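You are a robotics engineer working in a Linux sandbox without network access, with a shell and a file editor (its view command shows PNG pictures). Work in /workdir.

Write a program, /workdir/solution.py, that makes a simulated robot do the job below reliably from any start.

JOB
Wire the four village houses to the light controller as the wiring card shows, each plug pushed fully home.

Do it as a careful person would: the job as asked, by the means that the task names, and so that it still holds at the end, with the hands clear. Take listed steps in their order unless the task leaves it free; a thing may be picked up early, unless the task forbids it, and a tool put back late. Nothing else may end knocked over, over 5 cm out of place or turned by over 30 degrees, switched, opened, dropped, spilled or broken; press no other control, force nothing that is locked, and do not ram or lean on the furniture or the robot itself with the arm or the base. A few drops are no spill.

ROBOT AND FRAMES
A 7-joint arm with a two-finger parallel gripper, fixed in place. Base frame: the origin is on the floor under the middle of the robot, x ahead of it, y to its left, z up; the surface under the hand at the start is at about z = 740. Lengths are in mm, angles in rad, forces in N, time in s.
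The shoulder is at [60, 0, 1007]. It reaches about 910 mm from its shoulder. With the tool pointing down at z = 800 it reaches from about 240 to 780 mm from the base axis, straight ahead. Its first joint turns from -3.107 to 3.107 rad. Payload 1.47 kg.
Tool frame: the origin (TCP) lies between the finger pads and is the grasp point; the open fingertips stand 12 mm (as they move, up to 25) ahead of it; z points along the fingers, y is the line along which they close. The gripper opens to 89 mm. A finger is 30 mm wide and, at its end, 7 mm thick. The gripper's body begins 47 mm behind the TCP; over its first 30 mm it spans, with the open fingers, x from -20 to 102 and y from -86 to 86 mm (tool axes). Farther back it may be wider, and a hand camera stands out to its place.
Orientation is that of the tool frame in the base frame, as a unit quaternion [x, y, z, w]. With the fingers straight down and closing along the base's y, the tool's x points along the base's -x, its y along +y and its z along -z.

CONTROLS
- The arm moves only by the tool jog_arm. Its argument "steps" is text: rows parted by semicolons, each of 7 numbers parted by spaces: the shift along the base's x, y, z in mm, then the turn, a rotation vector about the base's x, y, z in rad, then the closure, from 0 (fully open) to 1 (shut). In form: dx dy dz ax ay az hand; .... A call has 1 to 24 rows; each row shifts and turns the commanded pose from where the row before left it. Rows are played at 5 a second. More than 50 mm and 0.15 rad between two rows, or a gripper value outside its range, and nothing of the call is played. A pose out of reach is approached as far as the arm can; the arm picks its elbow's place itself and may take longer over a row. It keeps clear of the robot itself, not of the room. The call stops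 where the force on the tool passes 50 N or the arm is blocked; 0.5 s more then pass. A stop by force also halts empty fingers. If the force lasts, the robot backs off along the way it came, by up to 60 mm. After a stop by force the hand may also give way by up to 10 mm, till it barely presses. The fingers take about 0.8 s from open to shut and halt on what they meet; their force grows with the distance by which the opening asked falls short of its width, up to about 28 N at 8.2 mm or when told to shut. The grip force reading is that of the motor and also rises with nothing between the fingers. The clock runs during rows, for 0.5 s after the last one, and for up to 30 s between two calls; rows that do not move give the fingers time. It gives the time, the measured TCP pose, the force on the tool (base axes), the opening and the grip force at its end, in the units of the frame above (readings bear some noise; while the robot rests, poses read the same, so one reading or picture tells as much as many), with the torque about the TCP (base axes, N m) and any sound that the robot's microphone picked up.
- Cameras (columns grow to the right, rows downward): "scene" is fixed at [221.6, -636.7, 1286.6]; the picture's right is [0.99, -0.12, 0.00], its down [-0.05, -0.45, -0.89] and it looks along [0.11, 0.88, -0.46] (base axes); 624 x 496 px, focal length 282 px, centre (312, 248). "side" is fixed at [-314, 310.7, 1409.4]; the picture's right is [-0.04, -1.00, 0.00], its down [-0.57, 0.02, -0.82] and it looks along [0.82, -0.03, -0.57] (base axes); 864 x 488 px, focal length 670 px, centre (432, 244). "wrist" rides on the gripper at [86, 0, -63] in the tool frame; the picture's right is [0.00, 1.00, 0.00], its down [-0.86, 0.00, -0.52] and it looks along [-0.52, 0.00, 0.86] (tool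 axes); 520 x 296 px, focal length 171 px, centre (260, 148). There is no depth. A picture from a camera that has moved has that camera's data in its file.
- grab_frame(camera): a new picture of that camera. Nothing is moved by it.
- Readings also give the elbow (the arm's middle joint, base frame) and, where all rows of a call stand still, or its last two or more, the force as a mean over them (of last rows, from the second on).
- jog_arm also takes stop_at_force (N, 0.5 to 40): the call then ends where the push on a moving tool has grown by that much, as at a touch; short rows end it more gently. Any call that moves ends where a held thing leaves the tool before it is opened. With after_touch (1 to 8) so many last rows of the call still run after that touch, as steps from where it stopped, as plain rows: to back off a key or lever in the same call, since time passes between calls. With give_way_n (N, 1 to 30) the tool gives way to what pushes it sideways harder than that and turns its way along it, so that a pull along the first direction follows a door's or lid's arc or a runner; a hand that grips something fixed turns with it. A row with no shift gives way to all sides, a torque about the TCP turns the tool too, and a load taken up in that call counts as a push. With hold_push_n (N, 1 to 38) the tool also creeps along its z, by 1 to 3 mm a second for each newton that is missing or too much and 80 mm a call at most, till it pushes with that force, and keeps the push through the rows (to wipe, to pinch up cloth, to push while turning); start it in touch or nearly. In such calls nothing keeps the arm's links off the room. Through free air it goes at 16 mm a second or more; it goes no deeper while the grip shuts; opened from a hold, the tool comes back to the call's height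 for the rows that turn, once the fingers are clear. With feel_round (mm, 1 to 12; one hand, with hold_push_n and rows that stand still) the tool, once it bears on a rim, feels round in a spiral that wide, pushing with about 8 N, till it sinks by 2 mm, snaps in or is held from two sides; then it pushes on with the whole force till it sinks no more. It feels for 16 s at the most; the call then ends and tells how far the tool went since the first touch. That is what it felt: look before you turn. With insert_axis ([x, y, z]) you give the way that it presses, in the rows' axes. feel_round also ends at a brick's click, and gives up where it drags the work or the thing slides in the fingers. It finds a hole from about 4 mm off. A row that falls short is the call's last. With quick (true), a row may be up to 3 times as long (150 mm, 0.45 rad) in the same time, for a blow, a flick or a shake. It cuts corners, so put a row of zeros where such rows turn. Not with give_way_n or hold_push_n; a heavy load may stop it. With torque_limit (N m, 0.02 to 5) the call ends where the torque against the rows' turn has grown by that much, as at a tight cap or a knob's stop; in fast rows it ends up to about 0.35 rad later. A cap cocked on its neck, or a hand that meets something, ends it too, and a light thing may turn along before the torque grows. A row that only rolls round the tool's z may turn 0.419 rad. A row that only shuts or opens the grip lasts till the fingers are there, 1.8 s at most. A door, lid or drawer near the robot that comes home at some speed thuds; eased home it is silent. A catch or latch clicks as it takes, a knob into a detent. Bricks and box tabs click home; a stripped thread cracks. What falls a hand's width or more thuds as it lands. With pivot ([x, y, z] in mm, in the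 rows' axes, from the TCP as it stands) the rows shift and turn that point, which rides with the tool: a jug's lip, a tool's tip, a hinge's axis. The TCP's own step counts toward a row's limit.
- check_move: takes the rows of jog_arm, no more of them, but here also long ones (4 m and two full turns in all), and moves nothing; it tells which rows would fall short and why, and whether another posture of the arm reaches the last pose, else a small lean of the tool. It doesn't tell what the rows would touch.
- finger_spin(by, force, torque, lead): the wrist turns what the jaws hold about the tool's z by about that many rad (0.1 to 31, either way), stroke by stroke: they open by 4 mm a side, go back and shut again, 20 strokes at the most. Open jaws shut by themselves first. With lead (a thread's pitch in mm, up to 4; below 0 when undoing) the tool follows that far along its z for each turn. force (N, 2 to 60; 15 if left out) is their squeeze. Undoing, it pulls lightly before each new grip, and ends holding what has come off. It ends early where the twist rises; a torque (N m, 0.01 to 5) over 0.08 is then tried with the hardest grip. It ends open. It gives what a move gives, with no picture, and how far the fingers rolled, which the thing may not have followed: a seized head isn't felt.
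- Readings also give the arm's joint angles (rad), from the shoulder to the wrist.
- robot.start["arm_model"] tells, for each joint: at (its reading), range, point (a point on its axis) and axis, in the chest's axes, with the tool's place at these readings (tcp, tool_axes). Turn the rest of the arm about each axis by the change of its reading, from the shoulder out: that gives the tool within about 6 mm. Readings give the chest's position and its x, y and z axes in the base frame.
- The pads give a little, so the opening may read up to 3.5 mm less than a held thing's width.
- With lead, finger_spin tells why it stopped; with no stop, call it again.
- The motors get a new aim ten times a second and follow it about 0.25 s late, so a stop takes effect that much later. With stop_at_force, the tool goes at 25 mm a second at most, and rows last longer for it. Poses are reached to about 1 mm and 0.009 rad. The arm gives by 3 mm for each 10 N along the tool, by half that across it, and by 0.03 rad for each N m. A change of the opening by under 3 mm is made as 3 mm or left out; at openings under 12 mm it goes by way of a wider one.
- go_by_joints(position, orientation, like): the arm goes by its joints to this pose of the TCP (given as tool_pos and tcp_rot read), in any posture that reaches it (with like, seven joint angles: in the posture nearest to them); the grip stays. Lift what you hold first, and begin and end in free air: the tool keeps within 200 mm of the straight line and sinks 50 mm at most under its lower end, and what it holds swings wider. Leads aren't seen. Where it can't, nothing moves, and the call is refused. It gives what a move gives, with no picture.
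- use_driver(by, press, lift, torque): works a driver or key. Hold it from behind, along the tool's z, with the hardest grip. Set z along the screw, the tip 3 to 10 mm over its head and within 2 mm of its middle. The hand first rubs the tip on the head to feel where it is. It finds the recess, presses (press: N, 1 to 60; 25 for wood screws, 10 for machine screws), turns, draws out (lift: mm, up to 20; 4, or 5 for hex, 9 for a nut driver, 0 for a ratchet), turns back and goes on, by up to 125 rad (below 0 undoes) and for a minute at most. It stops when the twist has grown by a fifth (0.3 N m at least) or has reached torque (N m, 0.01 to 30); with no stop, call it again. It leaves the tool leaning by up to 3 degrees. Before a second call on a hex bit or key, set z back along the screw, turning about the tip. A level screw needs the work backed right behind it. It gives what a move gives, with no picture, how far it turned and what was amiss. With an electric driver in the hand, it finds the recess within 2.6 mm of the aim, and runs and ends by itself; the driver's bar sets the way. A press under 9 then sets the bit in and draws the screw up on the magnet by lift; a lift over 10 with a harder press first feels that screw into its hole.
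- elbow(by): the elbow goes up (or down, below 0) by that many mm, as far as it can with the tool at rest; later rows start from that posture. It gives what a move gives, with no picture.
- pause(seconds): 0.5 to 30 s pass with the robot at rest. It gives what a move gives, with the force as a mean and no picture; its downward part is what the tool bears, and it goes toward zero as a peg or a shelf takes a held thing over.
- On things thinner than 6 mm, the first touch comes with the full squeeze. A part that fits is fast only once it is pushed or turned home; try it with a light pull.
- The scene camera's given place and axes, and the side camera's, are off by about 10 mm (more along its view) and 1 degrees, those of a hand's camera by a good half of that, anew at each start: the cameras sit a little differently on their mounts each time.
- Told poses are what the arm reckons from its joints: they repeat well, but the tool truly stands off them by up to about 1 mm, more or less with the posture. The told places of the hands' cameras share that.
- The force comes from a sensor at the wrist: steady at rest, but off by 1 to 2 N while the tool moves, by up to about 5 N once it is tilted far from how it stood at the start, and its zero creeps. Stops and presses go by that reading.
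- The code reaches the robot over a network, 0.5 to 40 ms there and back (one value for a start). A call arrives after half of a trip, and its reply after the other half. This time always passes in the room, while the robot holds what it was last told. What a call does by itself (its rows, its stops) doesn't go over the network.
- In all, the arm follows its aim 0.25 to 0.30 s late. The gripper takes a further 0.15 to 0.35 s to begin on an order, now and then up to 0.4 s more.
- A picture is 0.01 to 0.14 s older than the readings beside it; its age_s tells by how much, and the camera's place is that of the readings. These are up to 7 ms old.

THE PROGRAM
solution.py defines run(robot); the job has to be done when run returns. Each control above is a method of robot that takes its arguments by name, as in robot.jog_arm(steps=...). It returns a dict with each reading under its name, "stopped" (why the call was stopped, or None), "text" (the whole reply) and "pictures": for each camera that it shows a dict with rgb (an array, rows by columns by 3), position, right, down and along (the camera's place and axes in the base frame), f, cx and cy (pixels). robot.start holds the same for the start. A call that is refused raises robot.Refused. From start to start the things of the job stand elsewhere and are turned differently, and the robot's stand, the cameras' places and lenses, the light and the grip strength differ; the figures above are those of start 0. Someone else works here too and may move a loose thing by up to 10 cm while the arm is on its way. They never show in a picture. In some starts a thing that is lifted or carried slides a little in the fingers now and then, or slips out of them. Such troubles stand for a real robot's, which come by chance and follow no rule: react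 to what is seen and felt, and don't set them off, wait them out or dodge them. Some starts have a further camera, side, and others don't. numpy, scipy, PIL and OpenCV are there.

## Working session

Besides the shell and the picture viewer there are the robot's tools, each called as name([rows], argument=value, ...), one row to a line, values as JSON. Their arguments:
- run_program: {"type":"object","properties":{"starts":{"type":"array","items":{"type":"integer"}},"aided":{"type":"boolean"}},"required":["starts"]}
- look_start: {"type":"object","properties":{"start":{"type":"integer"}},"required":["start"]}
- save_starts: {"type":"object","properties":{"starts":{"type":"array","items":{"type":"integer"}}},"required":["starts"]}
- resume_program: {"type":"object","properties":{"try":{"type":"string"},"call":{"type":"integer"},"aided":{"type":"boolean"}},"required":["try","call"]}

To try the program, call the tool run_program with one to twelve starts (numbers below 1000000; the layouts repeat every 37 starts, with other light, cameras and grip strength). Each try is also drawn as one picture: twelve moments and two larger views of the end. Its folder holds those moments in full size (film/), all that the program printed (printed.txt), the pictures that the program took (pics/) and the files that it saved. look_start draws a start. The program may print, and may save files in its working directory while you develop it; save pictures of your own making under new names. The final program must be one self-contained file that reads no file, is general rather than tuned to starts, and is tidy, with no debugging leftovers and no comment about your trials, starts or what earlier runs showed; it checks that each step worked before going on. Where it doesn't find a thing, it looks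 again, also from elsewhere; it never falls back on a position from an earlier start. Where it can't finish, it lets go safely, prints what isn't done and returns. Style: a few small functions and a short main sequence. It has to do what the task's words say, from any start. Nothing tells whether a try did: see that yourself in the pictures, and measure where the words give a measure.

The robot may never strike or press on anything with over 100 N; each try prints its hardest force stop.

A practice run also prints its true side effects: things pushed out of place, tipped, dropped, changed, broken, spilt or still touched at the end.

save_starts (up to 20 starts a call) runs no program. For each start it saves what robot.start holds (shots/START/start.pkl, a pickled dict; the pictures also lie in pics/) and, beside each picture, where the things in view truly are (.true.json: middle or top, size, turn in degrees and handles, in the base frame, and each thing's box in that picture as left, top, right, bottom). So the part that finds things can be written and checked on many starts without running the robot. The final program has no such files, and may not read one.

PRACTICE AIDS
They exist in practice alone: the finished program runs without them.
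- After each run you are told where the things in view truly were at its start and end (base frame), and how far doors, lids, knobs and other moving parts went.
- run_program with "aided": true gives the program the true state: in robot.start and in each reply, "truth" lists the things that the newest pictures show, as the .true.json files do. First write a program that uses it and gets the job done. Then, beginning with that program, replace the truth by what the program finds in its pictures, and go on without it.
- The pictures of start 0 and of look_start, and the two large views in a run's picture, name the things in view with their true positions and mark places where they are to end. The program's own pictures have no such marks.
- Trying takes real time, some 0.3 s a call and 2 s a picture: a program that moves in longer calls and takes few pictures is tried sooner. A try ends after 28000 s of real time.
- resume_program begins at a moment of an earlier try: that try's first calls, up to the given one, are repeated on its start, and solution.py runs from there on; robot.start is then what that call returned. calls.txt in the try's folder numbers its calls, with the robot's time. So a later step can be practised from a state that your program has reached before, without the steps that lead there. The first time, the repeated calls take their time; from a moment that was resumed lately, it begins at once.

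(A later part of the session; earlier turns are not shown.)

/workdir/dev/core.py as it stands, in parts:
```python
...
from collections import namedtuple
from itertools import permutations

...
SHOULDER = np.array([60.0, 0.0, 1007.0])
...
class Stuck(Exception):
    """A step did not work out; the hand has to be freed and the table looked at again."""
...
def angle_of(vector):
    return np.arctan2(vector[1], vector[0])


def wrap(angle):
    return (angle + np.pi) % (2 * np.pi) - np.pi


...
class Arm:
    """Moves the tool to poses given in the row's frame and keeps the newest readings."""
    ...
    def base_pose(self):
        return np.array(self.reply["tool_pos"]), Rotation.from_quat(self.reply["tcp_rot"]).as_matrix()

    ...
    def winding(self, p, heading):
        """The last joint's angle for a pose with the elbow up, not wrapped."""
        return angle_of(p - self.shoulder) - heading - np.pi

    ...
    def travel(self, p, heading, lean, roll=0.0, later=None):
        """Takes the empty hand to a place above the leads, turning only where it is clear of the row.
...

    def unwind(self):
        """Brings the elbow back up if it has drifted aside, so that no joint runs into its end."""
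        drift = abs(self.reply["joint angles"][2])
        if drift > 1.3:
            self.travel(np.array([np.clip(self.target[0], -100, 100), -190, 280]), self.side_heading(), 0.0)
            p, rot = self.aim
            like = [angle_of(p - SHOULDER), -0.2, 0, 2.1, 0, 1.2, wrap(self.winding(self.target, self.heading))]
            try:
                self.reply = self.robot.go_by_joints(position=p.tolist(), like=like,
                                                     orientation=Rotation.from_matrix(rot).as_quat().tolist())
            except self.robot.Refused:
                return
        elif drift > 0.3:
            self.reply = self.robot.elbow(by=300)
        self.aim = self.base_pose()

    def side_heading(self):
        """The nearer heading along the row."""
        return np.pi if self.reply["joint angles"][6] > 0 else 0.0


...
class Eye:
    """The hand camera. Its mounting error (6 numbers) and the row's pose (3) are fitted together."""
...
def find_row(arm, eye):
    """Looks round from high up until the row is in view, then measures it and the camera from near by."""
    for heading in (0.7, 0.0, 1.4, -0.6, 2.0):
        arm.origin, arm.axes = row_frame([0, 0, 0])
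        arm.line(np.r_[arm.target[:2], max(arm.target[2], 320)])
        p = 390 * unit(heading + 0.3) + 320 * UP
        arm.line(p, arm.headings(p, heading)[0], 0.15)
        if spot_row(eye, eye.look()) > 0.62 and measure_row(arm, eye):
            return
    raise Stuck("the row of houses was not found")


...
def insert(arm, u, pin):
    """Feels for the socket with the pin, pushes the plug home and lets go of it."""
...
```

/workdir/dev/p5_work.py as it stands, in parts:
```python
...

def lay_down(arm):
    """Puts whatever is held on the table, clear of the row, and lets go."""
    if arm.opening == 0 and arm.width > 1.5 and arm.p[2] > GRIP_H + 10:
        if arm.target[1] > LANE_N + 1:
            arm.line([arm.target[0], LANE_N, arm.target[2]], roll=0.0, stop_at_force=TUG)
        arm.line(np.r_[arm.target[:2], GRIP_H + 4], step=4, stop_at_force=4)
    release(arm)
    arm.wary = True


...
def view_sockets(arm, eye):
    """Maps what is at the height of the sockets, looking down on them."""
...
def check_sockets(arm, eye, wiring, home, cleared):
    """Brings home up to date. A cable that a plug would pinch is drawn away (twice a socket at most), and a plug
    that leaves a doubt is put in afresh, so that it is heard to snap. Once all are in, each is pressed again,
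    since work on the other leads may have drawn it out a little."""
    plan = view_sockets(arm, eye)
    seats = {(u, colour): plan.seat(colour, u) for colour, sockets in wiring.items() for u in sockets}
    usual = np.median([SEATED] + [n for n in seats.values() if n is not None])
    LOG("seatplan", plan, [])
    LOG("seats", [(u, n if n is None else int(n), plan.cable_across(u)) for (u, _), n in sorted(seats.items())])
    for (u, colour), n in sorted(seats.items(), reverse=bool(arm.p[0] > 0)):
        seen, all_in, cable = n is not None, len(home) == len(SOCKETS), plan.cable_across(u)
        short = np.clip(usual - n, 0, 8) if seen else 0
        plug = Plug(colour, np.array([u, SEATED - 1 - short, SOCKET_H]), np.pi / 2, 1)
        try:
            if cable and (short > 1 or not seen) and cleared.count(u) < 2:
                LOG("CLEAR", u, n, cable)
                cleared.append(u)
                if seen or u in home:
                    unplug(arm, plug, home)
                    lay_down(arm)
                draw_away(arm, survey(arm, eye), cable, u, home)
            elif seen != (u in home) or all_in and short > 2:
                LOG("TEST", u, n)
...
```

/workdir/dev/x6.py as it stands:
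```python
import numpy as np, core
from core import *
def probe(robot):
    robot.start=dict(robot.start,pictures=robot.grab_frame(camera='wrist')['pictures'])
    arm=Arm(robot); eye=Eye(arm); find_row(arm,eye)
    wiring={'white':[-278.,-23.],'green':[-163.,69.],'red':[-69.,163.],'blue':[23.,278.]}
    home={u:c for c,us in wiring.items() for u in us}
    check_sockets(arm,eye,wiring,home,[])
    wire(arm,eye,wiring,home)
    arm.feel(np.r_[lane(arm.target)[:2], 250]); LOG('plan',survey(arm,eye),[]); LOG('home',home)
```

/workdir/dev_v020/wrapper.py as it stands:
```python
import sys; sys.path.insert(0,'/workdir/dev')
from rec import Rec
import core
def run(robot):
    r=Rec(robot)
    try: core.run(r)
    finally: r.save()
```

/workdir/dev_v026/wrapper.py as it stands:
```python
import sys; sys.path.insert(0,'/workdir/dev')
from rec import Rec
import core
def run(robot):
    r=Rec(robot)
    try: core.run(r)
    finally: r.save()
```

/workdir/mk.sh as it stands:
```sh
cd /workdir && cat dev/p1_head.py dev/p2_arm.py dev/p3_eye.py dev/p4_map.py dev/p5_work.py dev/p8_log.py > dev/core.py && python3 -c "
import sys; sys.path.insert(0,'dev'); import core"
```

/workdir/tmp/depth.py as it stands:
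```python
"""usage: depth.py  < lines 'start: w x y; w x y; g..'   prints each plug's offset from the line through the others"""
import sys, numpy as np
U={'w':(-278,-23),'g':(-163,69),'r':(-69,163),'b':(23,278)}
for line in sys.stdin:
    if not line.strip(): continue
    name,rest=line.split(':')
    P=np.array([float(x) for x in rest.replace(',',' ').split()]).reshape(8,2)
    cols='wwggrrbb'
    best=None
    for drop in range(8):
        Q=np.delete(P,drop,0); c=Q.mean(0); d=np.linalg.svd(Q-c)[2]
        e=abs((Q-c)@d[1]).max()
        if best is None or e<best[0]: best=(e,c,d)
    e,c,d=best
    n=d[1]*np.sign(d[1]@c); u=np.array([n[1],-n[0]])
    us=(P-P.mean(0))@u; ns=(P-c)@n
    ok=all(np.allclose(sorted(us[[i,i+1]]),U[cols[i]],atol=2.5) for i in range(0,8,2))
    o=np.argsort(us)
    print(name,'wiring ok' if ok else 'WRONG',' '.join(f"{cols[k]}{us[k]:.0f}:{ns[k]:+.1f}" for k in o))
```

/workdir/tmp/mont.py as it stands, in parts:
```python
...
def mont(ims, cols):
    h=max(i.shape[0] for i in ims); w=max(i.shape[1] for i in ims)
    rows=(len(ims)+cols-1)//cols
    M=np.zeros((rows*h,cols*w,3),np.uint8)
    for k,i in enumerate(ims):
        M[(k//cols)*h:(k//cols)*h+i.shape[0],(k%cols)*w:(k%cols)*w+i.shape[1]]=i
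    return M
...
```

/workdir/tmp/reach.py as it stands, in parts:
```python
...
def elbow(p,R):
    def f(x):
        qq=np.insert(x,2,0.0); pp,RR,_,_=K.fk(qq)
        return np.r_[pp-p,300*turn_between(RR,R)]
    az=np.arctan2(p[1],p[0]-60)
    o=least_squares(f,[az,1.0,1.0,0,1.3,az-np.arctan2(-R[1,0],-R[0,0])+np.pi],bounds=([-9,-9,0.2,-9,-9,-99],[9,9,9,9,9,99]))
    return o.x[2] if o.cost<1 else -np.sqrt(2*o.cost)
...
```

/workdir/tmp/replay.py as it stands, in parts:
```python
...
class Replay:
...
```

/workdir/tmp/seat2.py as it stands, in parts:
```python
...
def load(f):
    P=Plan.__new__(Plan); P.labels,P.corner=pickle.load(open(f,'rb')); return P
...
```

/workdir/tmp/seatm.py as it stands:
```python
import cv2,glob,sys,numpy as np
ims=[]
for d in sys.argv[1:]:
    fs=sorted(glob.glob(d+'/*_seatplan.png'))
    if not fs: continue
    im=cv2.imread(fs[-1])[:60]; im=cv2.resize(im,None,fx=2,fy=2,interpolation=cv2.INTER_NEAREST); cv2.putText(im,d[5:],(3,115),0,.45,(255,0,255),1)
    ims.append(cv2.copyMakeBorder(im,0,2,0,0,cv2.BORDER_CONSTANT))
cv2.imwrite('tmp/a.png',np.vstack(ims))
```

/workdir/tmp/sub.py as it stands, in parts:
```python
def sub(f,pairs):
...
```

```bash
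cd /workdir; ls runs/027_start161/pics | grep png | tr '\n' ' '; python3 - <<'E'
import pickle,cv2,glob,numpy as np,sys
sys.path.insert(0,'tmp'); from mont import mont
for n,kw,r in pickle.load(open('runs/027_start161/calls.pkl','rb')):
    if n!='grab_frame': print(n,r.get('tool_pos'),r.get('joint angles'),r.get('stopped'),'reach' in r.get('text',''))
fs=sorted(glob.glob('runs/027_start161/pics/*_wrist.png'))[-9:]
cv2.imwrite('tmp/a.png',mont([cv2.imread(f) for f in fs],3))
E
```

```text
477_wrist.png 480_wrist.png 482_wrist.png 485_wrist.png 490_wrist.png 492_wrist.png 495_wrist.png 499_wrist.png 502_wrist.png 505_wrist.png jog_arm [388.6, 444.0, 1059.8] [1.21, -0.079, -0.246, 2.021, -0.136, 0.752, 0.25] None False
jog_arm [210.8, 329.1, 1060.2] [1.62, -0.548, -0.335, 2.279, -0.278, 1.269, -2.461] None False
jog_arm [457.4, 273.6, 1010.6] [1.435, -0.372, -0.756, 2.335, -0.538, 0.695, -2.606] None False
jog_arm [496.2, 235.2, 1011.0] [0.984, 0.59, -0.742, 1.223, 0.283, 1.906, -0.237] None False
jog_arm [528.7, 202.3, 1010.8] [1.34, -0.213, -0.983, 2.175, 0.18, 0.752, 2.299] None False
jog_arm [529.5, 203.2, 1060.5] [1.292, -0.248, -0.913, 2.065, 0.126, 0.885, 2.367] None False
jog_arm [438.3, 152.6, 1060.8] [1.368, -0.068, -0.871, 1.794, -0.176, 1.635, -0.469] None False
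jog_arm [373.5, 117.2, 1061.2] [1.637, -1.018, -0.74, 2.292, -0.754, 1.625, -2.059] None False
jog_arm [468.6, 283.2, 1010.3] [2.089, -0.824, -1.175, 2.225, -1.112, 1.075, -2.258] None False
jog_arm [507.2, 244.8, 1011.1] [3.033, -0.86, -1.934, 1.073, -0.628, 2.072, 0.384] None False
jog_arm [539.2, 212.0, 1011.1] [2.035, 0.297, -1.836, 2.079, 0.782, 0.965, 1.89] None False
jog_arm [539.3, 212.1, 1061.2] [2.077, 0.33, -1.934, 1.97, 0.754, 1.103, 1.937] None False
jog_arm [262.8, 295.9, 1060.8] [2.749, 0.435, -2.011, 1.881, 0.269, 1.751, -0.401] None False
jog_arm [212.9, 312.0, 1060.5] [3.058, 0.529, -2.136, 1.977, 0.234, 1.676, -0.808] None True
jog_arm [213.1, 312.1, 1060.6] [3.056, 0.529, -2.135, 1.976, 0.234, 1.676, -0.808] None False
jog_arm [213.1, 312.1, 1060.6] [3.056, 0.529, -2.135, 1.976, 0.234, 1.676, -0.808] None True
jog_arm [213.1, 312.1, 1060.6] [3.056, 0.529, -2.135, 1.976, 0.234, 1.676, -0.808] None False
jog_arm [213.1, 312.1, 1060.6] [3.056, 0.529, -2.135, 1.976, 0.234, 1.676, -0.808] None True
```

View /workdir/tmp/a.png

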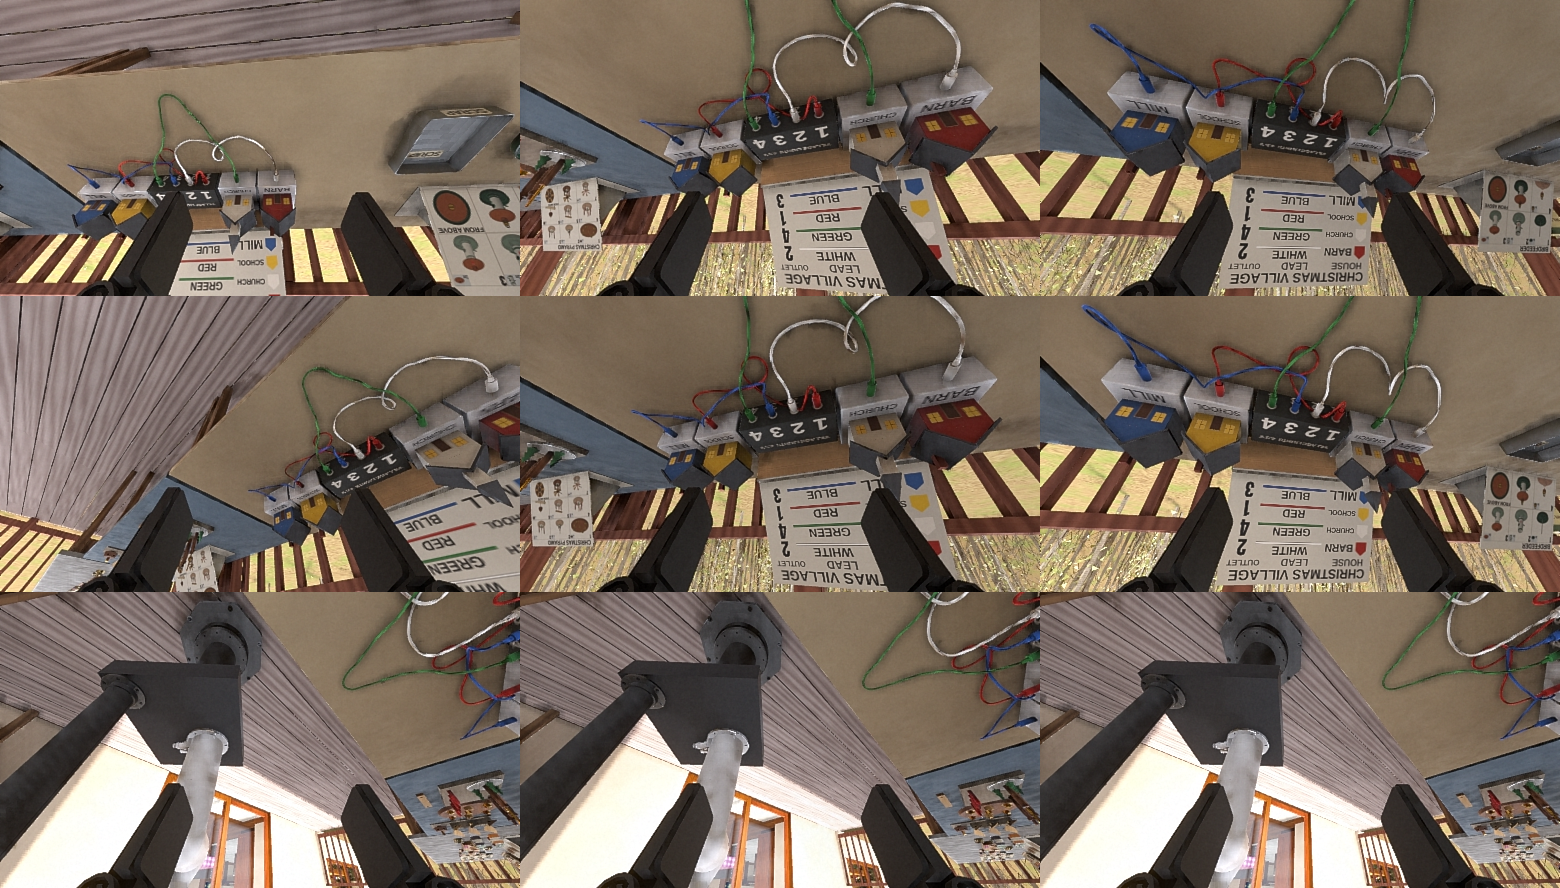

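```bash
cd /workdir; python3 - <<'E'
import sys; sys.path.insert(0,'tmp')
from sub import sub
sub('dev/p2_arm.py',[(('    def unwind(self):','    def side_heading'),'''    def raise_elbow(self):
        if abs(self.reply["joint angles"][2]) > 0.3:
            self.reply = self.robot.elbow(by=300)
        self.aim = self.base_pose()

    def unwind(self):
        """Brings the elbow back up if it has drifted aside, so that no joint runs into its end."""
        if abs(self.reply["joint angles"][2]) <= 1.3:
            return self.raise_elbow()
        self.travel(np.array([np.clip(self.target[0], -100, 100), -190, 280]), self.side_heading(), 0.0)
        p, rot = self.aim
        like = [angle_of(p - SHOULDER), -0.2, 0, 2.1, 0, 1.2, wrap(self.winding(self.target, self.heading))]
        with suppress(self.robot.Refused):
            self.reply = self.robot.go_by_joints(position=p.tolist(), like=like,
                                                 orientation=Rotation.from_matrix(rot).as_quat().tolist())
        self.aim = self.base_pose()

''')])
sub('dev/p1_head.py',[('from itertools','from contextlib import suppress\nfrom itertools')])
sub('dev/p3_eye.py',[('''            return
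    raise Stuck("the row of houses''','''            return
        arm.raise_elbow()
    raise Stuck("the row of houses''')])
E
sh mk.sh; cd tmp; python3 - <<'E'
import sys,pickle; sys.path.insert(0,'../dev')
from replay import Replay
from core import *
r=Replay('../runs/026_start161'); arm=Arm(r); eye=Eye(arm); find_row(arm,eye); print(eye.fit,len(eye.sightings)); pickle.dump(eye.fit,open('fit161.pkl','wb'))
E
cd ..; sed -i "s|find_row(arm,eye)|import pickle; eye.fit=pickle.load(open('/workdir/tmp/fit161.pkl','rb')); arm.origin,arm.axes=row_frame(eye.fit[6:])|" dev/x6.py
```

```text
[ -2.9  -0.1  12.5  -0.   -0.   -0.  614.7 360.9  -0.8] 5
```

resume_program(try="026_start161", call=426)

```text
start 161: the program ran to its end; ended at 1927 s after 550 calls; force stops 0; side effects: none; picture: runs/028_start161/film.png
truly, at the start (base frame, mm): white lead middle [290.0, 484.0, 742.0]; white plug middle [331.0, 337.0, 746.0], turned 24.0 degrees; white plug middle [371.0, 355.0, 746.0], turned 24.0 degrees; green lead middle [574.0, 190.0, 742.0]; green plug middle [420.0, 197.0, 746.0], turned 73.0 degrees; green plug middle [431.0, 240.0, 746.0], turned 76.0 degrees; red lead middle [414.0, 490.0, 742.0]; red plug middle [455.0, 353.0, 746.0], turned 9.0 degrees; red plug middle [499.0, 360.0, 746.0], turned 9.0 degrees; blue lead middle [590.0, 87.0, 743.0]; blue plug middle [504.0, 210.0, 750.0], turned 22.0 degrees; blue plug middle [541.0, 235.0, 747.0], turned 28.0 degrees
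truly, at the end (base frame, mm): white lead middle [488.0, 391.0, 771.0]; white plug middle [589.0, 368.0, 780.0], turned -44.0 degrees; white plug middle [409.0, 548.0, 780.0], turned 136.0 degrees; green lead middle [467.0, 296.0, 761.0]; green plug middle [490.0, 467.0, 780.0], turned -46.0 degrees; green plug middle [654.0, 303.0, 780.0], turned -45.0 degrees; red lead middle [577.0, 272.0, 755.0]; red plug middle [721.0, 236.0, 780.0], turned 135.0 degrees; red plug middle [557.0, 400.0, 780.0], turned 135.0 degrees; blue lead middle [713.0, 197.0, 763.0]; blue plug middle [622.0, 335.0, 780.0], turned -46.0 degrees; blue plug middle [802.0, 155.0, 780.0], turned 127.0 degrees
white lead: the fingers missed the cable
white lead: the plug did not go into its socket
real s 2160 calls 550
```

```bash
cd /workdir; grep -v "^  push\|^snags\|^margin\|^inhand" runs/028_start161/log.txt | cut -c1-230 | head -70; echo "161: 589 368 409 548 490 467 654 303 721 236 557 400 622 335 802 155" | python3 tmp/depth.py; python3 tmp/seatm.py runs/028_start161; python3 - <<'E'
import cv2,glob,numpy as np,sys
sys.path.insert(0,'tmp'); from mont import mont
fs=sorted(glob.glob('runs/028_start161/*plan.png'))
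ims=[]
for f in fs[:18]:
    im=cv2.imread(f); c=im.shape[1]//2; im=im[:,c-330:c+330]; im=cv2.resize(im,None,fx=.75,fy=.75,interpolation=cv2.INTER_AREA); cv2.putText(im,f.split('/')[-1],(3,220),0,.5,(255,0,255),1); ims.append(cv2.copyMakeBorder(im,0,3,0,3,cv2.BORDER_CONSTANT))
cv2.imwrite('tmp/a.png',mont(ims,3))
E
```

```text
seatplan 001_seatplan []
seats [(-278.0, -13, None), (-163.0, -14, None), (-69.0, -14, None), (-23.0, -18, 'red'), (23.0, -15, None), (69.0, -15, None), (163.0, -15, None), (278.0, -15, None)]
PRESS 278.00 -15
gripped 12.90 [ 0.4 -0.2 -0.3] [ 2.8 -0.7  0.4] 28.00
PRESS 163.00 -15
gripped 13.20 [ 0.6 -0.2  0.2] [ 1.6 -0.4  0.3] 28.00
PRESS 69.00 -15
gripped 13.20 [ 0.6 -0.1 -0.2] [ 1.3 -0.4 -0.1] 28.00
PRESS 23.00 -15
gripped 13.20 [0.1 0.3 0.4] [ 0.9 -0.9  0.1] 27.40
CLEAR -23.00 -18 red
gripped 13.50 [ 0.4 -0.3  0.1] [ 0.3 -1.3 -0.2] 27.30
AWAY red -23.00 [  4. -80.] [138.2 -68.8  27. ] -0.17
gripped 0.00 [ 0.5 -0.   2.9] [ 0.2 -0.1  0.4] 22.40
STUCK white the fingers missed the cable [138.7 -68.8  29.9] [ 0.2 -0.1  0.4] 0.00 994.40
plan 002_plan w(-16,-121,115|0.90) 1037.30
GO white [ -16.  -121.4    6.4] -23.00
close 003_close w(-20,-119,109|0.87)
gripped 14.10 [-0.4  0.6  0.4] [ 0.1 -0.5  0.1] 27.80
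turn by -0.34
outcome jammed 0 0
STUCK white the plug did not go into its socket [-22.9 -40.5  61.2] [ 0.1 -0.8 -0.2] 13.20 1083.80
seatplan 004_seatplan []
seats [(-278.0, -13, None), (-163.0, -14, None), (-69.0, -15, None), (-23.0, None, 'red'), (23.0, -15, None), (69.0, -15, None), (163.0, -15, None), (278.0, -16, None)]
CLEAR -23.00 None red
AWAY red -23.00 [  5. -84.] [ 14.4 -75.   27. ] 0.70
gripped 3.30 [-0.1  0.3 -0.6] [-1.   0.6  2.5] 28.30
drawn [  17.  -202.6   78.6] [ 1.9  1.5 -0.6]
plan 005_plan w(-21,-127,89|0.89) 1250.90
PULL white True [ -21.8 -105.5] [ -77.1 -161.4   27. ] 5.01 164 [-220. -225.]
gripped 3.30 [-0.4  0.1  0.2] [ 0.4 -0.4  0.3] 27.90
plan 006_plan w(-152,-199,91|0.78) 1313.80
PULL white True [-164.3 -173.8] [-196.7 -226.8   27. ] -1.56 68 [-260. -255.]
gripped 2.70 [-0.5 -0.  -0.3] [ 0.4 -0.4 -0.1] 27.60
plan 007_plan w(-213,-242,55|0.78) 1379.80
PULL white True [-269.6 -288.9] [-184.2 -202.4   27. ] 3.76 132 [ -80. -150.]
gripped 2.70 [ 0.1 -0.2 -0.1] [ 0.4 -0.6  0.2] 28.40
plan 008_plan w(-125,-195,127|0.83) 1450.30
PULL white True [-138.5 -177.9] [-137.9 -229.7   27. ] -1.41 56 [-240. -255.]
gripped 2.40 [-0.1 -0.8 -0.1] [ 0.2 -0.6  0.2] 27.70
plan 009_plan w(-221,-238,113|0.81) 1517.00
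PULL white True [-220.8 -238.2] [-184.2 -231.3   27. ] 4.22 68 [-320. -135.]
gripped 2.70 [-0.3  0.2 -0.1] [ 0.6 -0.7  0.2] 26.80
plan 010_plan w(-325,-190,98|0.76) 1579.80
PULL white True [-326.6 -171. ] [-346.8 -231.2   27. ] -1.98 72 [-120. -225.]
gripped 2.40 [ 0.2 -0.4 -0.1] [ 0.4 -0.6  0. ] 28.20
plan 011_plan w(-88,-155,-141|0.77) w(-399,-112,40|0.70) 1656.80
GO white [ -88.4 -154.5    6.4] -23.00
close 012_close w(-90,-159,-139|0.82)
gripped 13.20 [ 0.6 -0.1  0.6] [ 0.5 -0.5  0.3] 28.20
turn by 3.99
outcome in 0 0
seatplan 013_seatplan []
seats [(-278.0, -14, None), (-163.0, -14, None), (-69.0, -15, None), (-23.0, -12, None), (23.0, -16, None), (69.0, -15, None), (163.0, -16, None), (278.0, -16, None)]
PRESS 278.00 -16
gripped 13.20 [0.1 0.  0.1] [ 0.8 -1.   0.2] 28.00
PRESS 163.00 -16
gripped 13.20 [ 0.9 -0.2  0.1] [ 1.2 -0.4  0.3] 27.80
PRESS 69.00 -15
gripped 12.90 [0.2 0.4 0. ] [ 1.4 -0.3  0.2] 27.70
PRESS 23.00 -16
gripped 13.20 [ 0.1 -0.3  0. ] [ 0.8 -0.8  0.5] 27.70
PRESS -23.00 -12
gripped 12.90 [ 0.4 -0.2  0.3] [ 0.6 -0.6  0.2] 27.80
PRESS -69.00 -15
gripped 12.90 [0.5 0.8 0.3] [ 3.  -0.9  0.7] 27.80
PRESS -163.00 -14
gripped 13.20 [ 0.8 -0.6 -0.4] [ 0.7 -0.7  0. ] 27.80
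PRESS -278.00 -14
gripped 12.90 [ 0.6 -0.2 -0.7] [ 0.6 -0.6 -0.2] 27.60
161 wiring ok w-278:+0.0 g-163:+0.0 r-69:+0.0 w-23:+0.0 b23:+0.0 g69:-0.0 r163:-0.0 b278:-0.0
```

View /workdir/tmp/a.png

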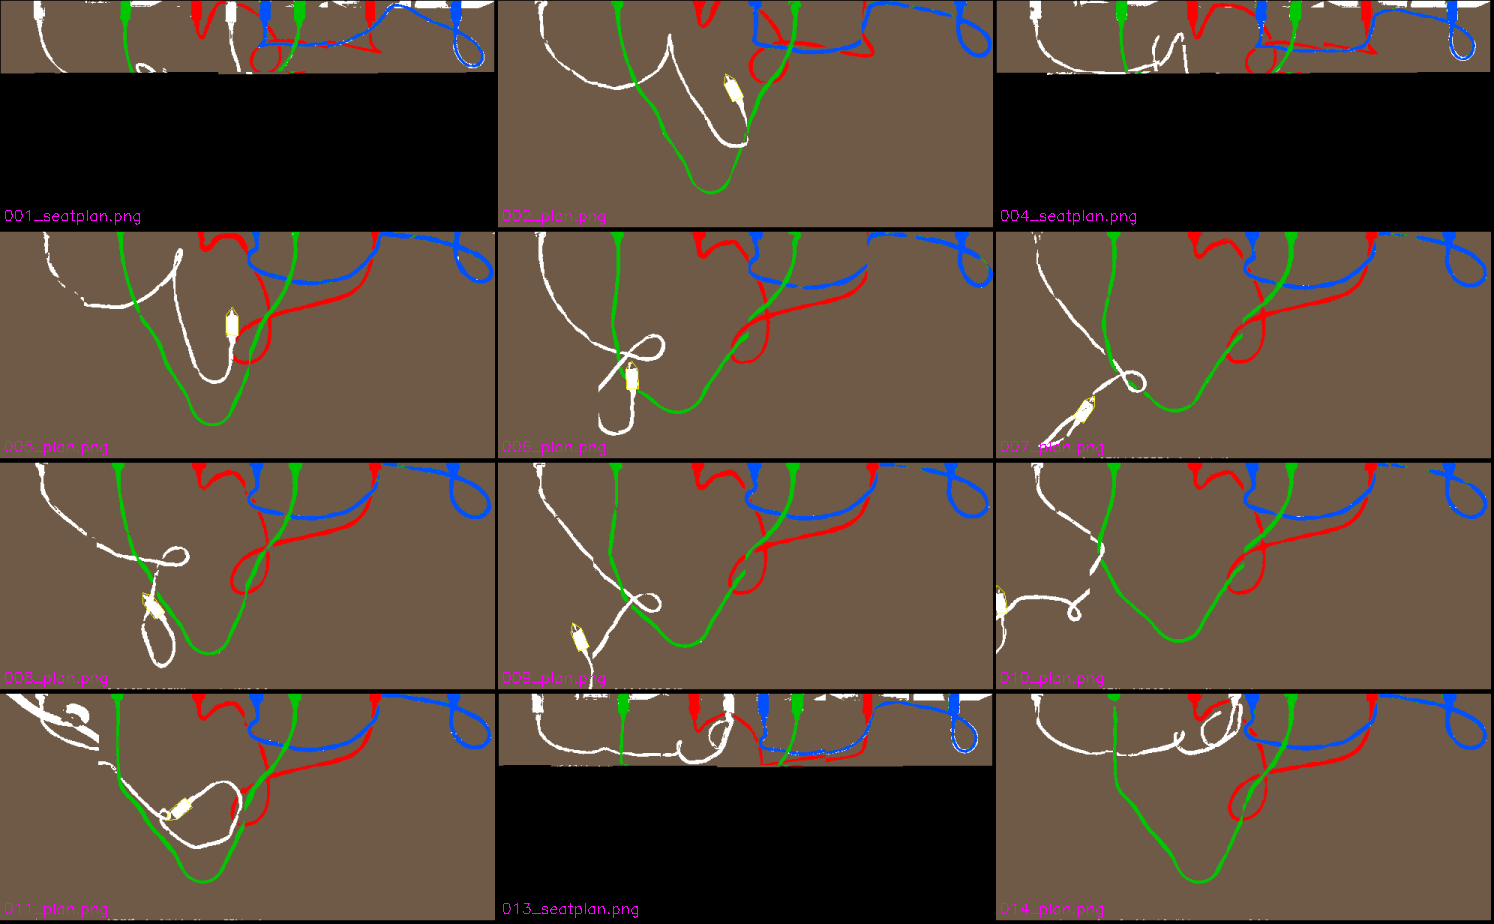

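```bash
cd /workdir; python3 - <<'E'
import sys; sys.path.insert(0,'tmp')
from sub import sub
sub('dev/p5_work.py',[
('(twice a socket at most), and a plug\n    that leaves','(three tries a socket), and a plug\n    that leaves'),
('    plan = view_sockets(arm, eye)\n','    plan, tried = view_sockets(arm, eye), len(cleared)\n'),
('cleared.count(u) < 2','cleared.count(u) < 3'),
('''            lay_down(arm)


# ---------------------------------------------------------------- the job''','''            lay_down(arm)
    if len(cleared) > tried:
        check_sockets(arm, eye, wiring, home, cleared)


# ---------------------------------------------------------------- the job''')])
E
sh mk.sh; cp dev/wrapper.py solution.py; python3 tmp/assemble.py tmp/single.py; python3 -m pyflakes tmp/single.py 2>&1 | head
```

```text
1026 lines; longest 131
python3.13: No module named pyflakes
```

run_program(starts=[187,188,189,190,191,192,193,194,197,200,201,205])

```text
start 187: the program ran to its end; ended at 1401 s after 719 calls; force stops 0; side effects: none; picture: runs/029_start187/film.png
truly, at the start (base frame, mm): white lead middle [175.0, 286.0, 742.0]; white plug middle [295.0, 191.0, 746.0], turned 60.0 degrees; white plug middle [317.0, 228.0, 746.0], turned 60.0 degrees; green lead middle [537.0, 84.0, 742.0]; green plug middle [385.0, 103.0, 746.0], turned 74.0 degrees; green plug middle [397.0, 146.0, 746.0], turned 74.0 degrees; red lead middle [249.0, 351.0, 742.0]; red plug middle [389.0, 291.0, 746.0], turned 75.0 degrees; red plug middle [401.0, 333.0, 746.0], turned 75.0 degrees; blue lead middle [714.0, 45.0, 743.0]; blue plug middle [616.0, 143.0, 746.0], turned 57.0 degrees; blue plug middle [640.0, 180.0, 746.0], turned 57.0 degrees
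truly, at the end (base frame, mm): white lead middle [332.0, 292.0, 755.0]; white plug middle [519.0, 297.0, 780.0], turned 135.0 degrees; white plug middle [338.0, 477.0, 780.0], turned 135.0 degrees; green lead middle [440.0, 243.0, 777.0]; green plug middle [584.0, 232.0, 780.0], turned -46.0 degrees; green plug middle [420.0, 396.0, 780.0], turned -42.0 degrees; red lead middle [459.0, 186.0, 760.0]; red plug middle [650.0, 165.0, 780.0], turned 135.0 degrees; red plug middle [486.0, 329.0, 780.0], turned 135.0 degrees; blue lead middle [527.0, 105.0, 756.0]; blue plug middle [551.0, 264.0, 780.0], turned -46.0 degrees; blue plug middle [732.0, 84.0, 780.0], turned -45.0 degrees; thin candle middle [955.0, -311.0, 783.0], turned -135.0 degrees; pyramid turntable middle [1039.0, -247.0, 830.0], turned -135.0 degrees
blue lead: a move was stopped
All eight plugs are home.
real s 2900 calls 719

start 188: the program ran to its end; ended at 1008 s after 594 calls; force stops 0; side effects: none; picture: runs/029_start188/film.png
truly, at the start (base frame, mm): white lead middle [352.0, 107.0, 742.0]; white plug middle [271.0, -23.0, 746.0], turned -24.0 degrees; white plug middle [311.0, -40.0, 746.0], turned -24.0 degrees; green lead middle [384.0, -478.0, 744.0]; green plug middle [297.0, -356.0, 746.0], turned 13.0 degrees; green plug middle [338.0, -332.0, 746.0], turned 33.0 degrees; red lead middle [441.0, 19.0, 742.0]; red plug middle [370.0, -107.0, 746.0], turned -36.0 degrees; red plug middle [406.0, -133.0, 746.0], turned -36.0 degrees; blue lead middle [423.0, -441.0, 743.0]; blue plug middle [436.0, -289.0, 746.0], turned -12.0 degrees; blue plug middle [479.0, -299.0, 746.0], turned -12.0 degrees
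truly, at the end (base frame, mm): white lead middle [494.0, 18.0, 753.0]; white plug middle [527.0, -157.0, 780.0], turned 90.0 degrees; white plug middle [527.0, 98.0, 780.0], turned -90.0 degrees; green lead middle [412.0, -165.0, 768.0]; green plug middle [526.0, -17.0, 781.0], turned -89.0 degrees; green plug middle [527.0, -249.0, 780.0], turned 93.0 degrees; red lead middle [411.0, -222.0, 756.0]; red plug middle [527.0, -343.0, 780.0], turned 90.0 degrees; red plug middle [527.0, -111.0, 780.0], turned 90.0 degrees; blue lead middle [396.0, -308.0, 777.0]; blue plug middle [527.0, -203.0, 780.0], turned -90.0 degrees; blue plug middle [526.0, -458.0, 780.0], turned -90.0 degrees
All eight plugs are home.
real s 2309 calls 594

start 189: the program ran to its end; ended at 1651 s after 802 calls; force stops 0; side effects: none; picture: runs/029_start189/film.png
truly, at the start (base frame, mm): white lead middle [206.0, 374.0, 742.0]; white plug middle [302.0, 255.0, 746.0], turned 47.0 degrees; white plug middle [332.0, 287.0, 746.0], turned 47.0 degrees; green lead middle [478.0, 96.0, 742.0]; green plug middle [340.0, 162.0, 746.0], turned 56.0 degrees; green plug middle [364.0, 199.0, 746.0], turned 56.0 degrees; red lead middle [203.0, 526.0, 742.0]; red plug middle [278.0, 403.0, 746.0], turned 24.0 degrees; red plug middle [319.0, 421.0, 746.0], turned 24.0 degrees; blue lead middle [579.0, 170.0, 742.0]; blue plug middle [456.0, 245.0, 746.0], turned 67.0 degrees; blue plug middle [473.0, 285.0, 746.0], turned 67.0 degrees
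truly, at the end (base frame, mm): white lead middle [301.0, 479.0, 763.0]; white plug middle [413.0, 403.0, 780.0], turned 135.0 degrees; white plug middle [232.0, 583.0, 780.0], turned 134.0 degrees; green lead middle [324.0, 345.0, 755.0]; green plug middle [313.0, 502.0, 779.0], turned -47.0 degrees; green plug middle [478.0, 338.0, 780.0], turned -46.0 degrees; red lead middle [396.0, 296.0, 760.0]; red plug middle [544.0, 271.0, 780.0], turned -46.0 degrees; red plug middle [380.0, 435.0, 780.0], turned 135.0 degrees; blue lead middle [432.0, 195.0, 753.0]; blue plug middle [445.0, 370.0, 780.0], turned -46.0 degrees; blue plug middle [625.0, 190.0, 780.0], turned -46.0 degrees
white lead: the cable is nowhere free
white lead: the cable is nowhere free
white lead: the cable is nowhere free
white lead: the cable is nowhere free
white lead: the cable is nowhere free
white lead: the cable is nowhere free
white lead: the cable is nowhere free
white lead: the cable is nowhere free
All eight plugs are home.
real s 2864 calls 802

start 190: the program ran to its end; ended at 815 s after 543 calls; force stops 0; side effects: none; picture: runs/029_start190/film.png
truly, at the start (base frame, mm): white lead middle [414.0, 190.0, 742.0]; white plug middle [334.0, 60.0, 746.0], turned -24.0 degrees; white plug middle [374.0, 43.0, 746.0], turned -24.0 degrees; green lead middle [351.0, -286.0, 742.0]; green plug middle [271.0, -155.0, 746.0], turned 23.0 degrees; green plug middle [312.0, -138.0, 746.0], turned 23.0 degrees; red lead middle [309.0, 49.0, 744.0]; red plug middle [368.0, -89.0, 746.0], turned 30.0 degrees; red plug middle [406.0, -67.0, 746.0], turned 30.0 degrees; blue lead middle [503.0, -357.0, 742.0]; blue plug middle [452.0, -224.0, 746.0], turned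 28.0 degrees; blue plug middle [491.0, -203.0, 746.0], turned 28.0 degrees
truly, at the end (base frame, mm): white lead middle [390.0, 19.0, 756.0]; white plug middle [527.0, -107.0, 780.0], turned 90.0 degrees; white plug middle [527.0, 148.0, 780.0], turned 90.0 degrees; green lead middle [388.0, -84.0, 754.0]; green plug middle [527.0, 33.0, 780.0], turned -90.0 degrees; green plug middle [527.0, -199.0, 780.0], turned -91.0 degrees; red lead middle [410.0, -171.0, 762.0]; red plug middle [527.0, -293.0, 780.0], turned 90.0 degrees; red plug middle [527.0, -61.0, 780.0], turned 90.0 degrees; blue lead middle [391.0, -268.0, 756.0]; blue plug middle [527.0, -153.0, 780.0], turned -90.0 degrees; blue plug middle [526.0, -408.0, 780.0], turned -90.0 degrees; pyramid turntable middle [510.0, -860.0, 830.0], turned 180.0 degrees
All eight plugs are home.
real s 1843 calls 543

start 191: the program ran to its end; ended at 1163 s after 647 calls; force stops 0; side effects: none; picture: runs/029_start191/film.png
truly, at the start (base frame, mm): white lead middle [257.0, 336.0, 742.0]; white plug middle [337.0, 205.0, 746.0], turned 40.0 degrees; white plug middle [370.0, 233.0, 746.0], turned 40.0 degrees; green lead middle [531.0, 141.0, 742.0]; green plug middle [457.0, 260.0, 746.0], turned 45.0 degrees; green plug middle [489.0, 291.0, 746.0], turned 45.0 degrees; red lead middle [245.0, 514.0, 742.0]; red plug middle [343.0, 397.0, 746.0], turned 48.0 degrees; red plug middle [373.0, 430.0, 746.0], turned 48.0 degrees; blue lead middle [662.0, 76.0, 742.0]; blue plug middle [547.0, 177.0, 746.0], turned 41.0 degrees; blue plug middle [581.0, 205.0, 746.0], turned 41.0 degrees
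truly, at the end (base frame, mm): white lead middle [406.0, 438.0, 770.0]; white plug middle [519.0, 368.0, 780.0], turned 136.0 degrees; white plug middle [338.0, 548.0, 780.0], turned 135.0 degrees; green lead middle [394.0, 302.0, 754.0]; green plug middle [420.0, 467.0, 780.0], turned -45.0 degrees; green plug middle [584.0, 303.0, 780.0], turned -46.0 degrees; red lead middle [504.0, 280.0, 762.0]; red plug middle [650.0, 236.0, 780.0], turned 135.0 degrees; red plug middle [486.0, 400.0, 780.0], turned 136.0 degrees; blue lead middle [561.0, 179.0, 758.0]; blue plug middle [551.0, 335.0, 780.0], turned -45.0 degrees; blue plug middle [732.0, 155.0, 780.0], turned -45.0 degrees; thin candle middle [955.0, -240.0, 783.0], turned -135.0 degrees; pyramid turntable middle [1039.0, -177.0, 830.0], turned -135.0 degrees
All eight plugs are home.
real s 2548 calls 647

start 192: the program ran to its end; ended at 965 s after 583 calls; force stops 0; side effects: none; picture: runs/029_start192/film.png
truly, at the start (base frame, mm): white lead middle [110.0, 348.0, 725.0]; white plug middle [247.0, 283.0, 746.0], turned 76.0 degrees; white plug middle [257.0, 326.0, 746.0], turned 77.0 degrees; green lead middle [588.0, 24.0, 742.0]; green plug middle [472.0, 124.0, 746.0], turned 41.0 degrees; green plug middle [505.0, 153.0, 746.0], turned 41.0 degrees; red lead middle [362.0, 469.0, 742.0]; red plug middle [418.0, 338.0, 746.0], turned 13.0 degrees; red plug middle [461.0, 348.0, 746.0], turned 13.0 degrees; blue lead middle [704.0, 128.0, 742.0]; blue plug middle [582.0, 201.0, 746.0], turned 69.0 degrees; blue plug middle [598.0, 243.0, 746.0], turned 69.0 degrees
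truly, at the end (base frame, mm): white lead middle [379.0, 401.0, 754.0]; white plug middle [519.0, 368.0, 780.0], turned 138.0 degrees; white plug middle [338.0, 548.0, 780.0], turned 135.0 degrees; green lead middle [475.0, 279.0, 769.0]; green plug middle [420.0, 467.0, 780.0], turned -45.0 degrees; green plug middle [584.0, 302.0, 780.0], turned -45.0 degrees; red lead middle [492.0, 246.0, 759.0]; red plug middle [650.0, 236.0, 780.0], turned 135.0 degrees; red plug middle [486.0, 400.0, 780.0], turned 135.0 degrees; blue lead middle [535.0, 181.0, 756.0]; blue plug middle [551.0, 335.0, 780.0], turned -45.0 degrees; blue plug middle [732.0, 155.0, 780.0], turned -46.0 degrees; pyramid turntable middle [1039.0, -177.0, 830.0], turned -135.0 degrees
All eight plugs are home.
real s 2148 calls 583

start 193: the program ran to its end; ended at 1409 s after 715 calls; force stops 0; side effects: none; picture: runs/029_start193/film.png
truly, at the start (base frame, mm): white lead middle [269.0, 381.0, 742.0]; white plug middle [371.0, 267.0, 746.0], turned 50.0 degrees; white plug middle [399.0, 301.0, 746.0], turned 50.0 degrees; green lead middle [503.0, 8.0, 742.0]; green plug middle [383.0, 103.0, 746.0], turned 43.0 degrees; green plug middle [415.0, 133.0, 746.0], turned 43.0 degrees; red lead middle [233.0, 544.0, 742.0]; red plug middle [319.0, 427.0, 746.0], turned 33.0 degrees; red plug middle [356.0, 451.0, 746.0], turned 33.0 degrees; blue lead middle [558.0, 74.0, 742.0]; blue plug middle [448.0, 180.0, 746.0], turned 38.0 degrees; blue plug middle [483.0, 207.0, 746.0], turned 38.0 degrees; wiring card middle [619.0, 596.0, 917.0], turned -49.0 degrees
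truly, at the end (base frame, mm): white lead middle [261.0, 369.0, 755.0]; white plug middle [448.0, 367.0, 780.0], turned 136.0 degrees; white plug middle [268.0, 548.0, 780.0], turned 135.0 degrees; green lead middle [405.0, 276.0, 765.0]; green plug middle [349.0, 466.0, 780.0], turned -45.0 degrees; green plug middle [513.0, 302.0, 780.0], turned -45.0 degrees; red lead middle [440.0, 260.0, 761.0]; red plug middle [580.0, 236.0, 780.0], turned 135.0 degrees; red plug middle [416.0, 400.0, 780.0], turned 137.0 degrees; blue lead middle [461.0, 180.0, 758.0]; blue plug middle [481.0, 335.0, 780.0], turned -45.0 degrees; blue plug middle [661.0, 155.0, 780.0], turned -45.0 degrees; thin candle middle [884.0, -240.0, 783.0], turned -135.0 degrees; pyramid turntable middle [969.0, -177.0, 830.0], turned -135.0 degrees; thin candle middle [928.0, -284.0, 783.0], turned -135.0 degrees
white lead: the plug could not be carried to its socket
white lead: a move was stopped
white lead: a move was stopped
All eight plugs are home.
real s 2708 calls 715

start 194: the program ran to its end; ended at 1155 s after 669 calls; force stops 0; side effects: none; picture: runs/029_start194/film.png
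truly, at the start (base frame, mm): white lead middle [134.0, 427.0, 742.0]; white plug middle [235.0, 313.0, 746.0], turned 50.0 degrees; white plug middle [263.0, 346.0, 746.0], turned 50.0 degrees; green lead middle [514.0, 60.0, 742.0]; green plug middle [365.0, 94.0, 746.0], turned 69.0 degrees; green plug middle [381.0, 135.0, 746.0], turned 69.0 degrees; red lead middle [281.0, 488.0, 742.0]; red plug middle [365.0, 395.0, 746.0], turned 8.0 degrees; red plug middle [406.0, 398.0, 746.0], turned 9.0 degrees; blue lead middle [656.0, 118.0, 742.0]; blue plug middle [525.0, 182.0, 746.0], turned 67.0 degrees; blue plug middle [542.0, 223.0, 746.0], turned 67.0 degrees
truly, at the end (base frame, mm): white lead middle [296.0, 327.0, 756.0]; white plug middle [483.0, 332.0, 780.0], turned 135.0 degrees; white plug middle [303.0, 513.0, 780.0], turned 135.0 degrees; green lead middle [386.0, 246.0, 755.0]; green plug middle [384.0, 431.0, 780.0], turned -45.0 degrees; green plug middle [548.0, 267.0, 780.0], turned -45.0 degrees; red lead middle [442.0, 266.0, 763.0]; red plug middle [451.0, 365.0, 780.0], turned 135.0 degrees; red plug middle [615.0, 201.0, 780.0], turned -45.0 degrees; blue lead middle [501.0, 122.0, 755.0]; blue plug middle [516.0, 300.0, 780.0], turned -45.0 degrees; blue plug middle [696.0, 119.0, 780.0], turned -45.0 degrees; scrap tray middle [-43.0, 750.0, 760.0], turned -45.0 degrees
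red lead: the plug did not go into its socket
All eight plugs are home.
real s 2445 calls 669

start 197: the program ran to its end; ended at 1234 s after 673 calls; force stops 0; side effects: none; picture: runs/029_start197/film.png
truly, at the start (base frame, mm): white lead middle [88.0, 426.0, 742.0]; white plug middle [193.0, 315.0, 746.0], turned 52.0 degrees; white plug middle [220.0, 350.0, 746.0], turned 52.0 degrees; green lead middle [439.0, 58.0, 741.0]; green plug middle [386.0, 201.0, 746.0], turned 12.0 degrees; green plug middle [429.0, 210.0, 746.0], turned 12.0 degrees; red lead middle [226.0, 550.0, 742.0]; red plug middle [313.0, 424.0, 746.0], turned 43.0 degrees; red plug middle [345.0, 454.0, 746.0], turned 43.0 degrees; blue lead middle [635.0, 195.0, 742.0]; blue plug middle [502.0, 241.0, 746.0], turned 81.0 degrees; blue plug middle [508.0, 285.0, 746.0], turned 81.0 degrees
truly, at the end (base frame, mm): white lead middle [311.0, 414.0, 755.0]; white plug middle [448.0, 438.0, 780.0], turned 136.0 degrees; white plug middle [268.0, 619.0, 780.0], turned 135.0 degrees; green lead middle [349.0, 369.0, 757.0]; green plug middle [513.0, 373.0, 780.0], turned -44.0 degrees; green plug middle [349.0, 537.0, 780.0], turned 135.0 degrees; red lead middle [382.0, 336.0, 753.0]; red plug middle [579.0, 307.0, 780.0], turned 135.0 degrees; red plug middle [415.0, 471.0, 779.0], turned 136.0 degrees; blue lead middle [504.0, 203.0, 757.0]; blue plug middle [661.0, 225.0, 780.0], turned -44.0 degrees; blue plug middle [480.0, 406.0, 780.0], turned -46.0 degrees; thin candle middle [884.0, -170.0, 783.0], turned -135.0 degrees; pyramid turntable middle [969.0, -106.0, 830.0], turned -135.0 degrees
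green lead: something lies under the fingers
green lead: something lies under the fingers
green lead: something lies under the fingers
All eight plugs are home.
real s 2504 calls 673

start 200: the program ran to its end; ended at 726 s after 494 calls; force stops 0; side effects: none; picture: runs/029_start200/film.png
truly, at the start (base frame, mm): white lead middle [246.0, 247.0, 740.0]; white plug middle [391.0, 201.0, 746.0], turned 81.0 degrees; white plug middle [398.0, 245.0, 746.0], turned 81.0 degrees; green lead middle [559.0, -39.0, 742.0]; green plug middle [467.0, 84.0, 746.0], turned 29.0 degrees; green plug middle [506.0, 105.0, 746.0], turned 28.0 degrees; red lead middle [423.0, 391.0, 742.0]; red plug middle [525.0, 277.0, 746.0], turned 50.0 degrees; red plug middle [553.0, 311.0, 746.0], turned 50.0 degrees; blue lead middle [617.0, 84.0, 742.0]; blue plug middle [573.0, 230.0, 746.0], turned 8.0 degrees; blue plug middle [617.0, 237.0, 746.0], turned 8.0 degrees
truly, at the end (base frame, mm): white lead middle [367.0, 327.0, 756.0]; white plug middle [554.0, 332.0, 780.0], turned 135.0 degrees; white plug middle [374.0, 513.0, 780.0], turned 135.0 degrees; green lead middle [466.0, 233.0, 757.0]; green plug middle [455.0, 431.0, 780.0], turned -45.0 degrees; green plug middle [619.0, 267.0, 780.0], turned -45.0 degrees; red lead middle [550.0, 190.0, 757.0]; red plug middle [686.0, 201.0, 780.0], turned 135.0 degrees; red plug middle [521.0, 365.0, 780.0], turned -43.0 degrees; blue lead middle [619.0, 127.0, 754.0]; blue plug middle [587.0, 300.0, 780.0], turned -45.0 degrees; blue plug middle [767.0, 119.0, 780.0], turned -45.0 degrees
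All eight plugs are home.
real s 1731 calls 494

start 201: the program ran to its end; ended at 1045 s after 601 calls; force stops 0; side effects: none; picture: runs/029_start201/film.png
truly, at the start (base frame, mm): white lead middle [237.0, 320.0, 740.0]; white plug middle [375.0, 256.0, 746.0], turned 73.0 degrees; white plug middle [388.0, 298.0, 746.0], turned 73.0 degrees; green lead middle [485.0, 60.0, 734.0]; green plug middle [408.0, 191.0, 746.0], turned 19.0 degrees; green plug middle [449.0, 206.0, 746.0], turned 19.0 degrees; red lead middle [372.0, 494.0, 742.0]; red plug middle [436.0, 354.0, 746.0], turned 33.0 degrees; red plug middle [473.0, 378.0, 746.0], turned 33.0 degrees; blue lead middle [778.0, 152.0, 742.0]; blue plug middle [658.0, 221.0, 746.0], turned 74.0 degrees; blue plug middle [670.0, 263.0, 746.0], turned 74.0 degrees
truly, at the end (base frame, mm): white lead middle [380.0, 408.0, 759.0]; white plug middle [374.0, 583.0, 780.0], turned 135.0 degrees; white plug middle [554.0, 403.0, 780.0], turned 136.0 degrees; green lead middle [440.0, 319.0, 755.0]; green plug middle [455.0, 502.0, 780.0], turned -46.0 degrees; green plug middle [619.0, 338.0, 779.0], turned -46.0 degrees; red lead middle [506.0, 289.0, 757.0]; red plug middle [686.0, 271.0, 780.0], turned 135.0 degrees; red plug middle [522.0, 435.0, 780.0], turned 135.0 degrees; blue lead middle [570.0, 199.0, 757.0]; blue plug middle [587.0, 370.0, 780.0], turned -45.0 degrees; blue plug middle [767.0, 190.0, 780.0], turned -45.0 degrees
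blue lead: something lies under the fingers
All eight plugs are home.
real s 2153 calls 601

start 205: the program ran to its end; ended at 6631 s after 2457 calls; force stops 0; side effects: none; picture: runs/029_start205/film.png
truly, at the start (base frame, mm): white lead middle [103.0, 449.0, 742.0]; white plug middle [181.0, 318.0, 746.0], turned 39.0 degrees; white plug middle [216.0, 346.0, 746.0], turned 39.0 degrees; green lead middle [422.0, 119.0, 742.0]; green plug middle [283.0, 181.0, 746.0], turned 58.0 degrees; green plug middle [306.0, 219.0, 746.0], turned 58.0 degrees; red lead middle [188.0, 430.0, 742.0]; red plug middle [288.0, 310.0, 746.0], turned 67.0 degrees; red plug middle [305.0, 351.0, 746.0], turned 67.0 degrees; blue lead middle [542.0, 168.0, 742.0]; blue plug middle [406.0, 235.0, 746.0], turned 55.0 degrees; blue plug middle [431.0, 272.0, 746.0], turned 55.0 degrees
truly, at the end (base frame, mm): white lead middle [262.0, 362.0, 756.0]; white plug middle [448.0, 368.0, 780.0], turned 135.0 degrees; white plug middle [268.0, 548.0, 780.0], turned 136.0 degrees; green lead middle [355.0, 282.0, 765.0]; green plug middle [349.0, 466.0, 780.0], turned -45.0 degrees; green plug middle [513.0, 303.0, 780.0], turned -46.0 degrees; red lead middle [460.0, 217.0, 773.0]; red plug middle [415.0, 400.0, 780.0], turned 135.0 degrees; red plug middle [579.0, 236.0, 781.0], turned 141.0 degrees; blue lead middle [495.0, 189.0, 764.0]; blue plug middle [481.0, 335.0, 780.0], turned -45.0 degrees; blue plug middle [661.0, 155.0, 780.0], turned 135.0 degrees; scrap tray middle [-78.0, 785.0, 760.0], turned -45.0 degrees
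blue lead: the plug could not be carried to its socket
red lead: something lies under the fingers
red lead: something lies under the fingers
red lead: a move was stopped
red lead: something lies under the fingers
blue lead: the fingers did not close on the plug alone
blue lead: the plug is not where it was
blue lead: the plug is not where it was
red lead: a move was stopped
red lead: a move was stopped
red lead: a move was stopped
blue lead: something lies under the fingers
red lead: something lies under the fingers
red lead: something lies under the fingers
red lead: a move was stopped
red lead: something lies under the fingers
red lead: a move was stopped
red lead: something lies under the fingers
red lead: the fingers missed the cable
red lead: a move was stopped
red lead: something lies under the fingers
red lead: a move was stopped
red lead: something lies under the fingers
red lead: a move was stopped
red lead: something lies under the fingers
red lead: a move was stopped
red lead: something lies under the fingers
red lead: something lies under the fingers
red lead: something lies under the fingers
red lead: a move was stopped
red lead: something lies under the fingers
red lead: something lies under the fingers
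red lead: something lies under the fingers
red lead: something lies under the fingers
red lead: something lies under the fingers
red lead: a move was stopped
red lead: something lies under the fingers
red lead: there is no plug in the socket
red lead: something lies under the fingers
red lead: something lies under the fingers
red lead: something lies under the fingers
red lead: the plug is not where it was
All eight plugs are home.
real s 9511 calls 2457
```

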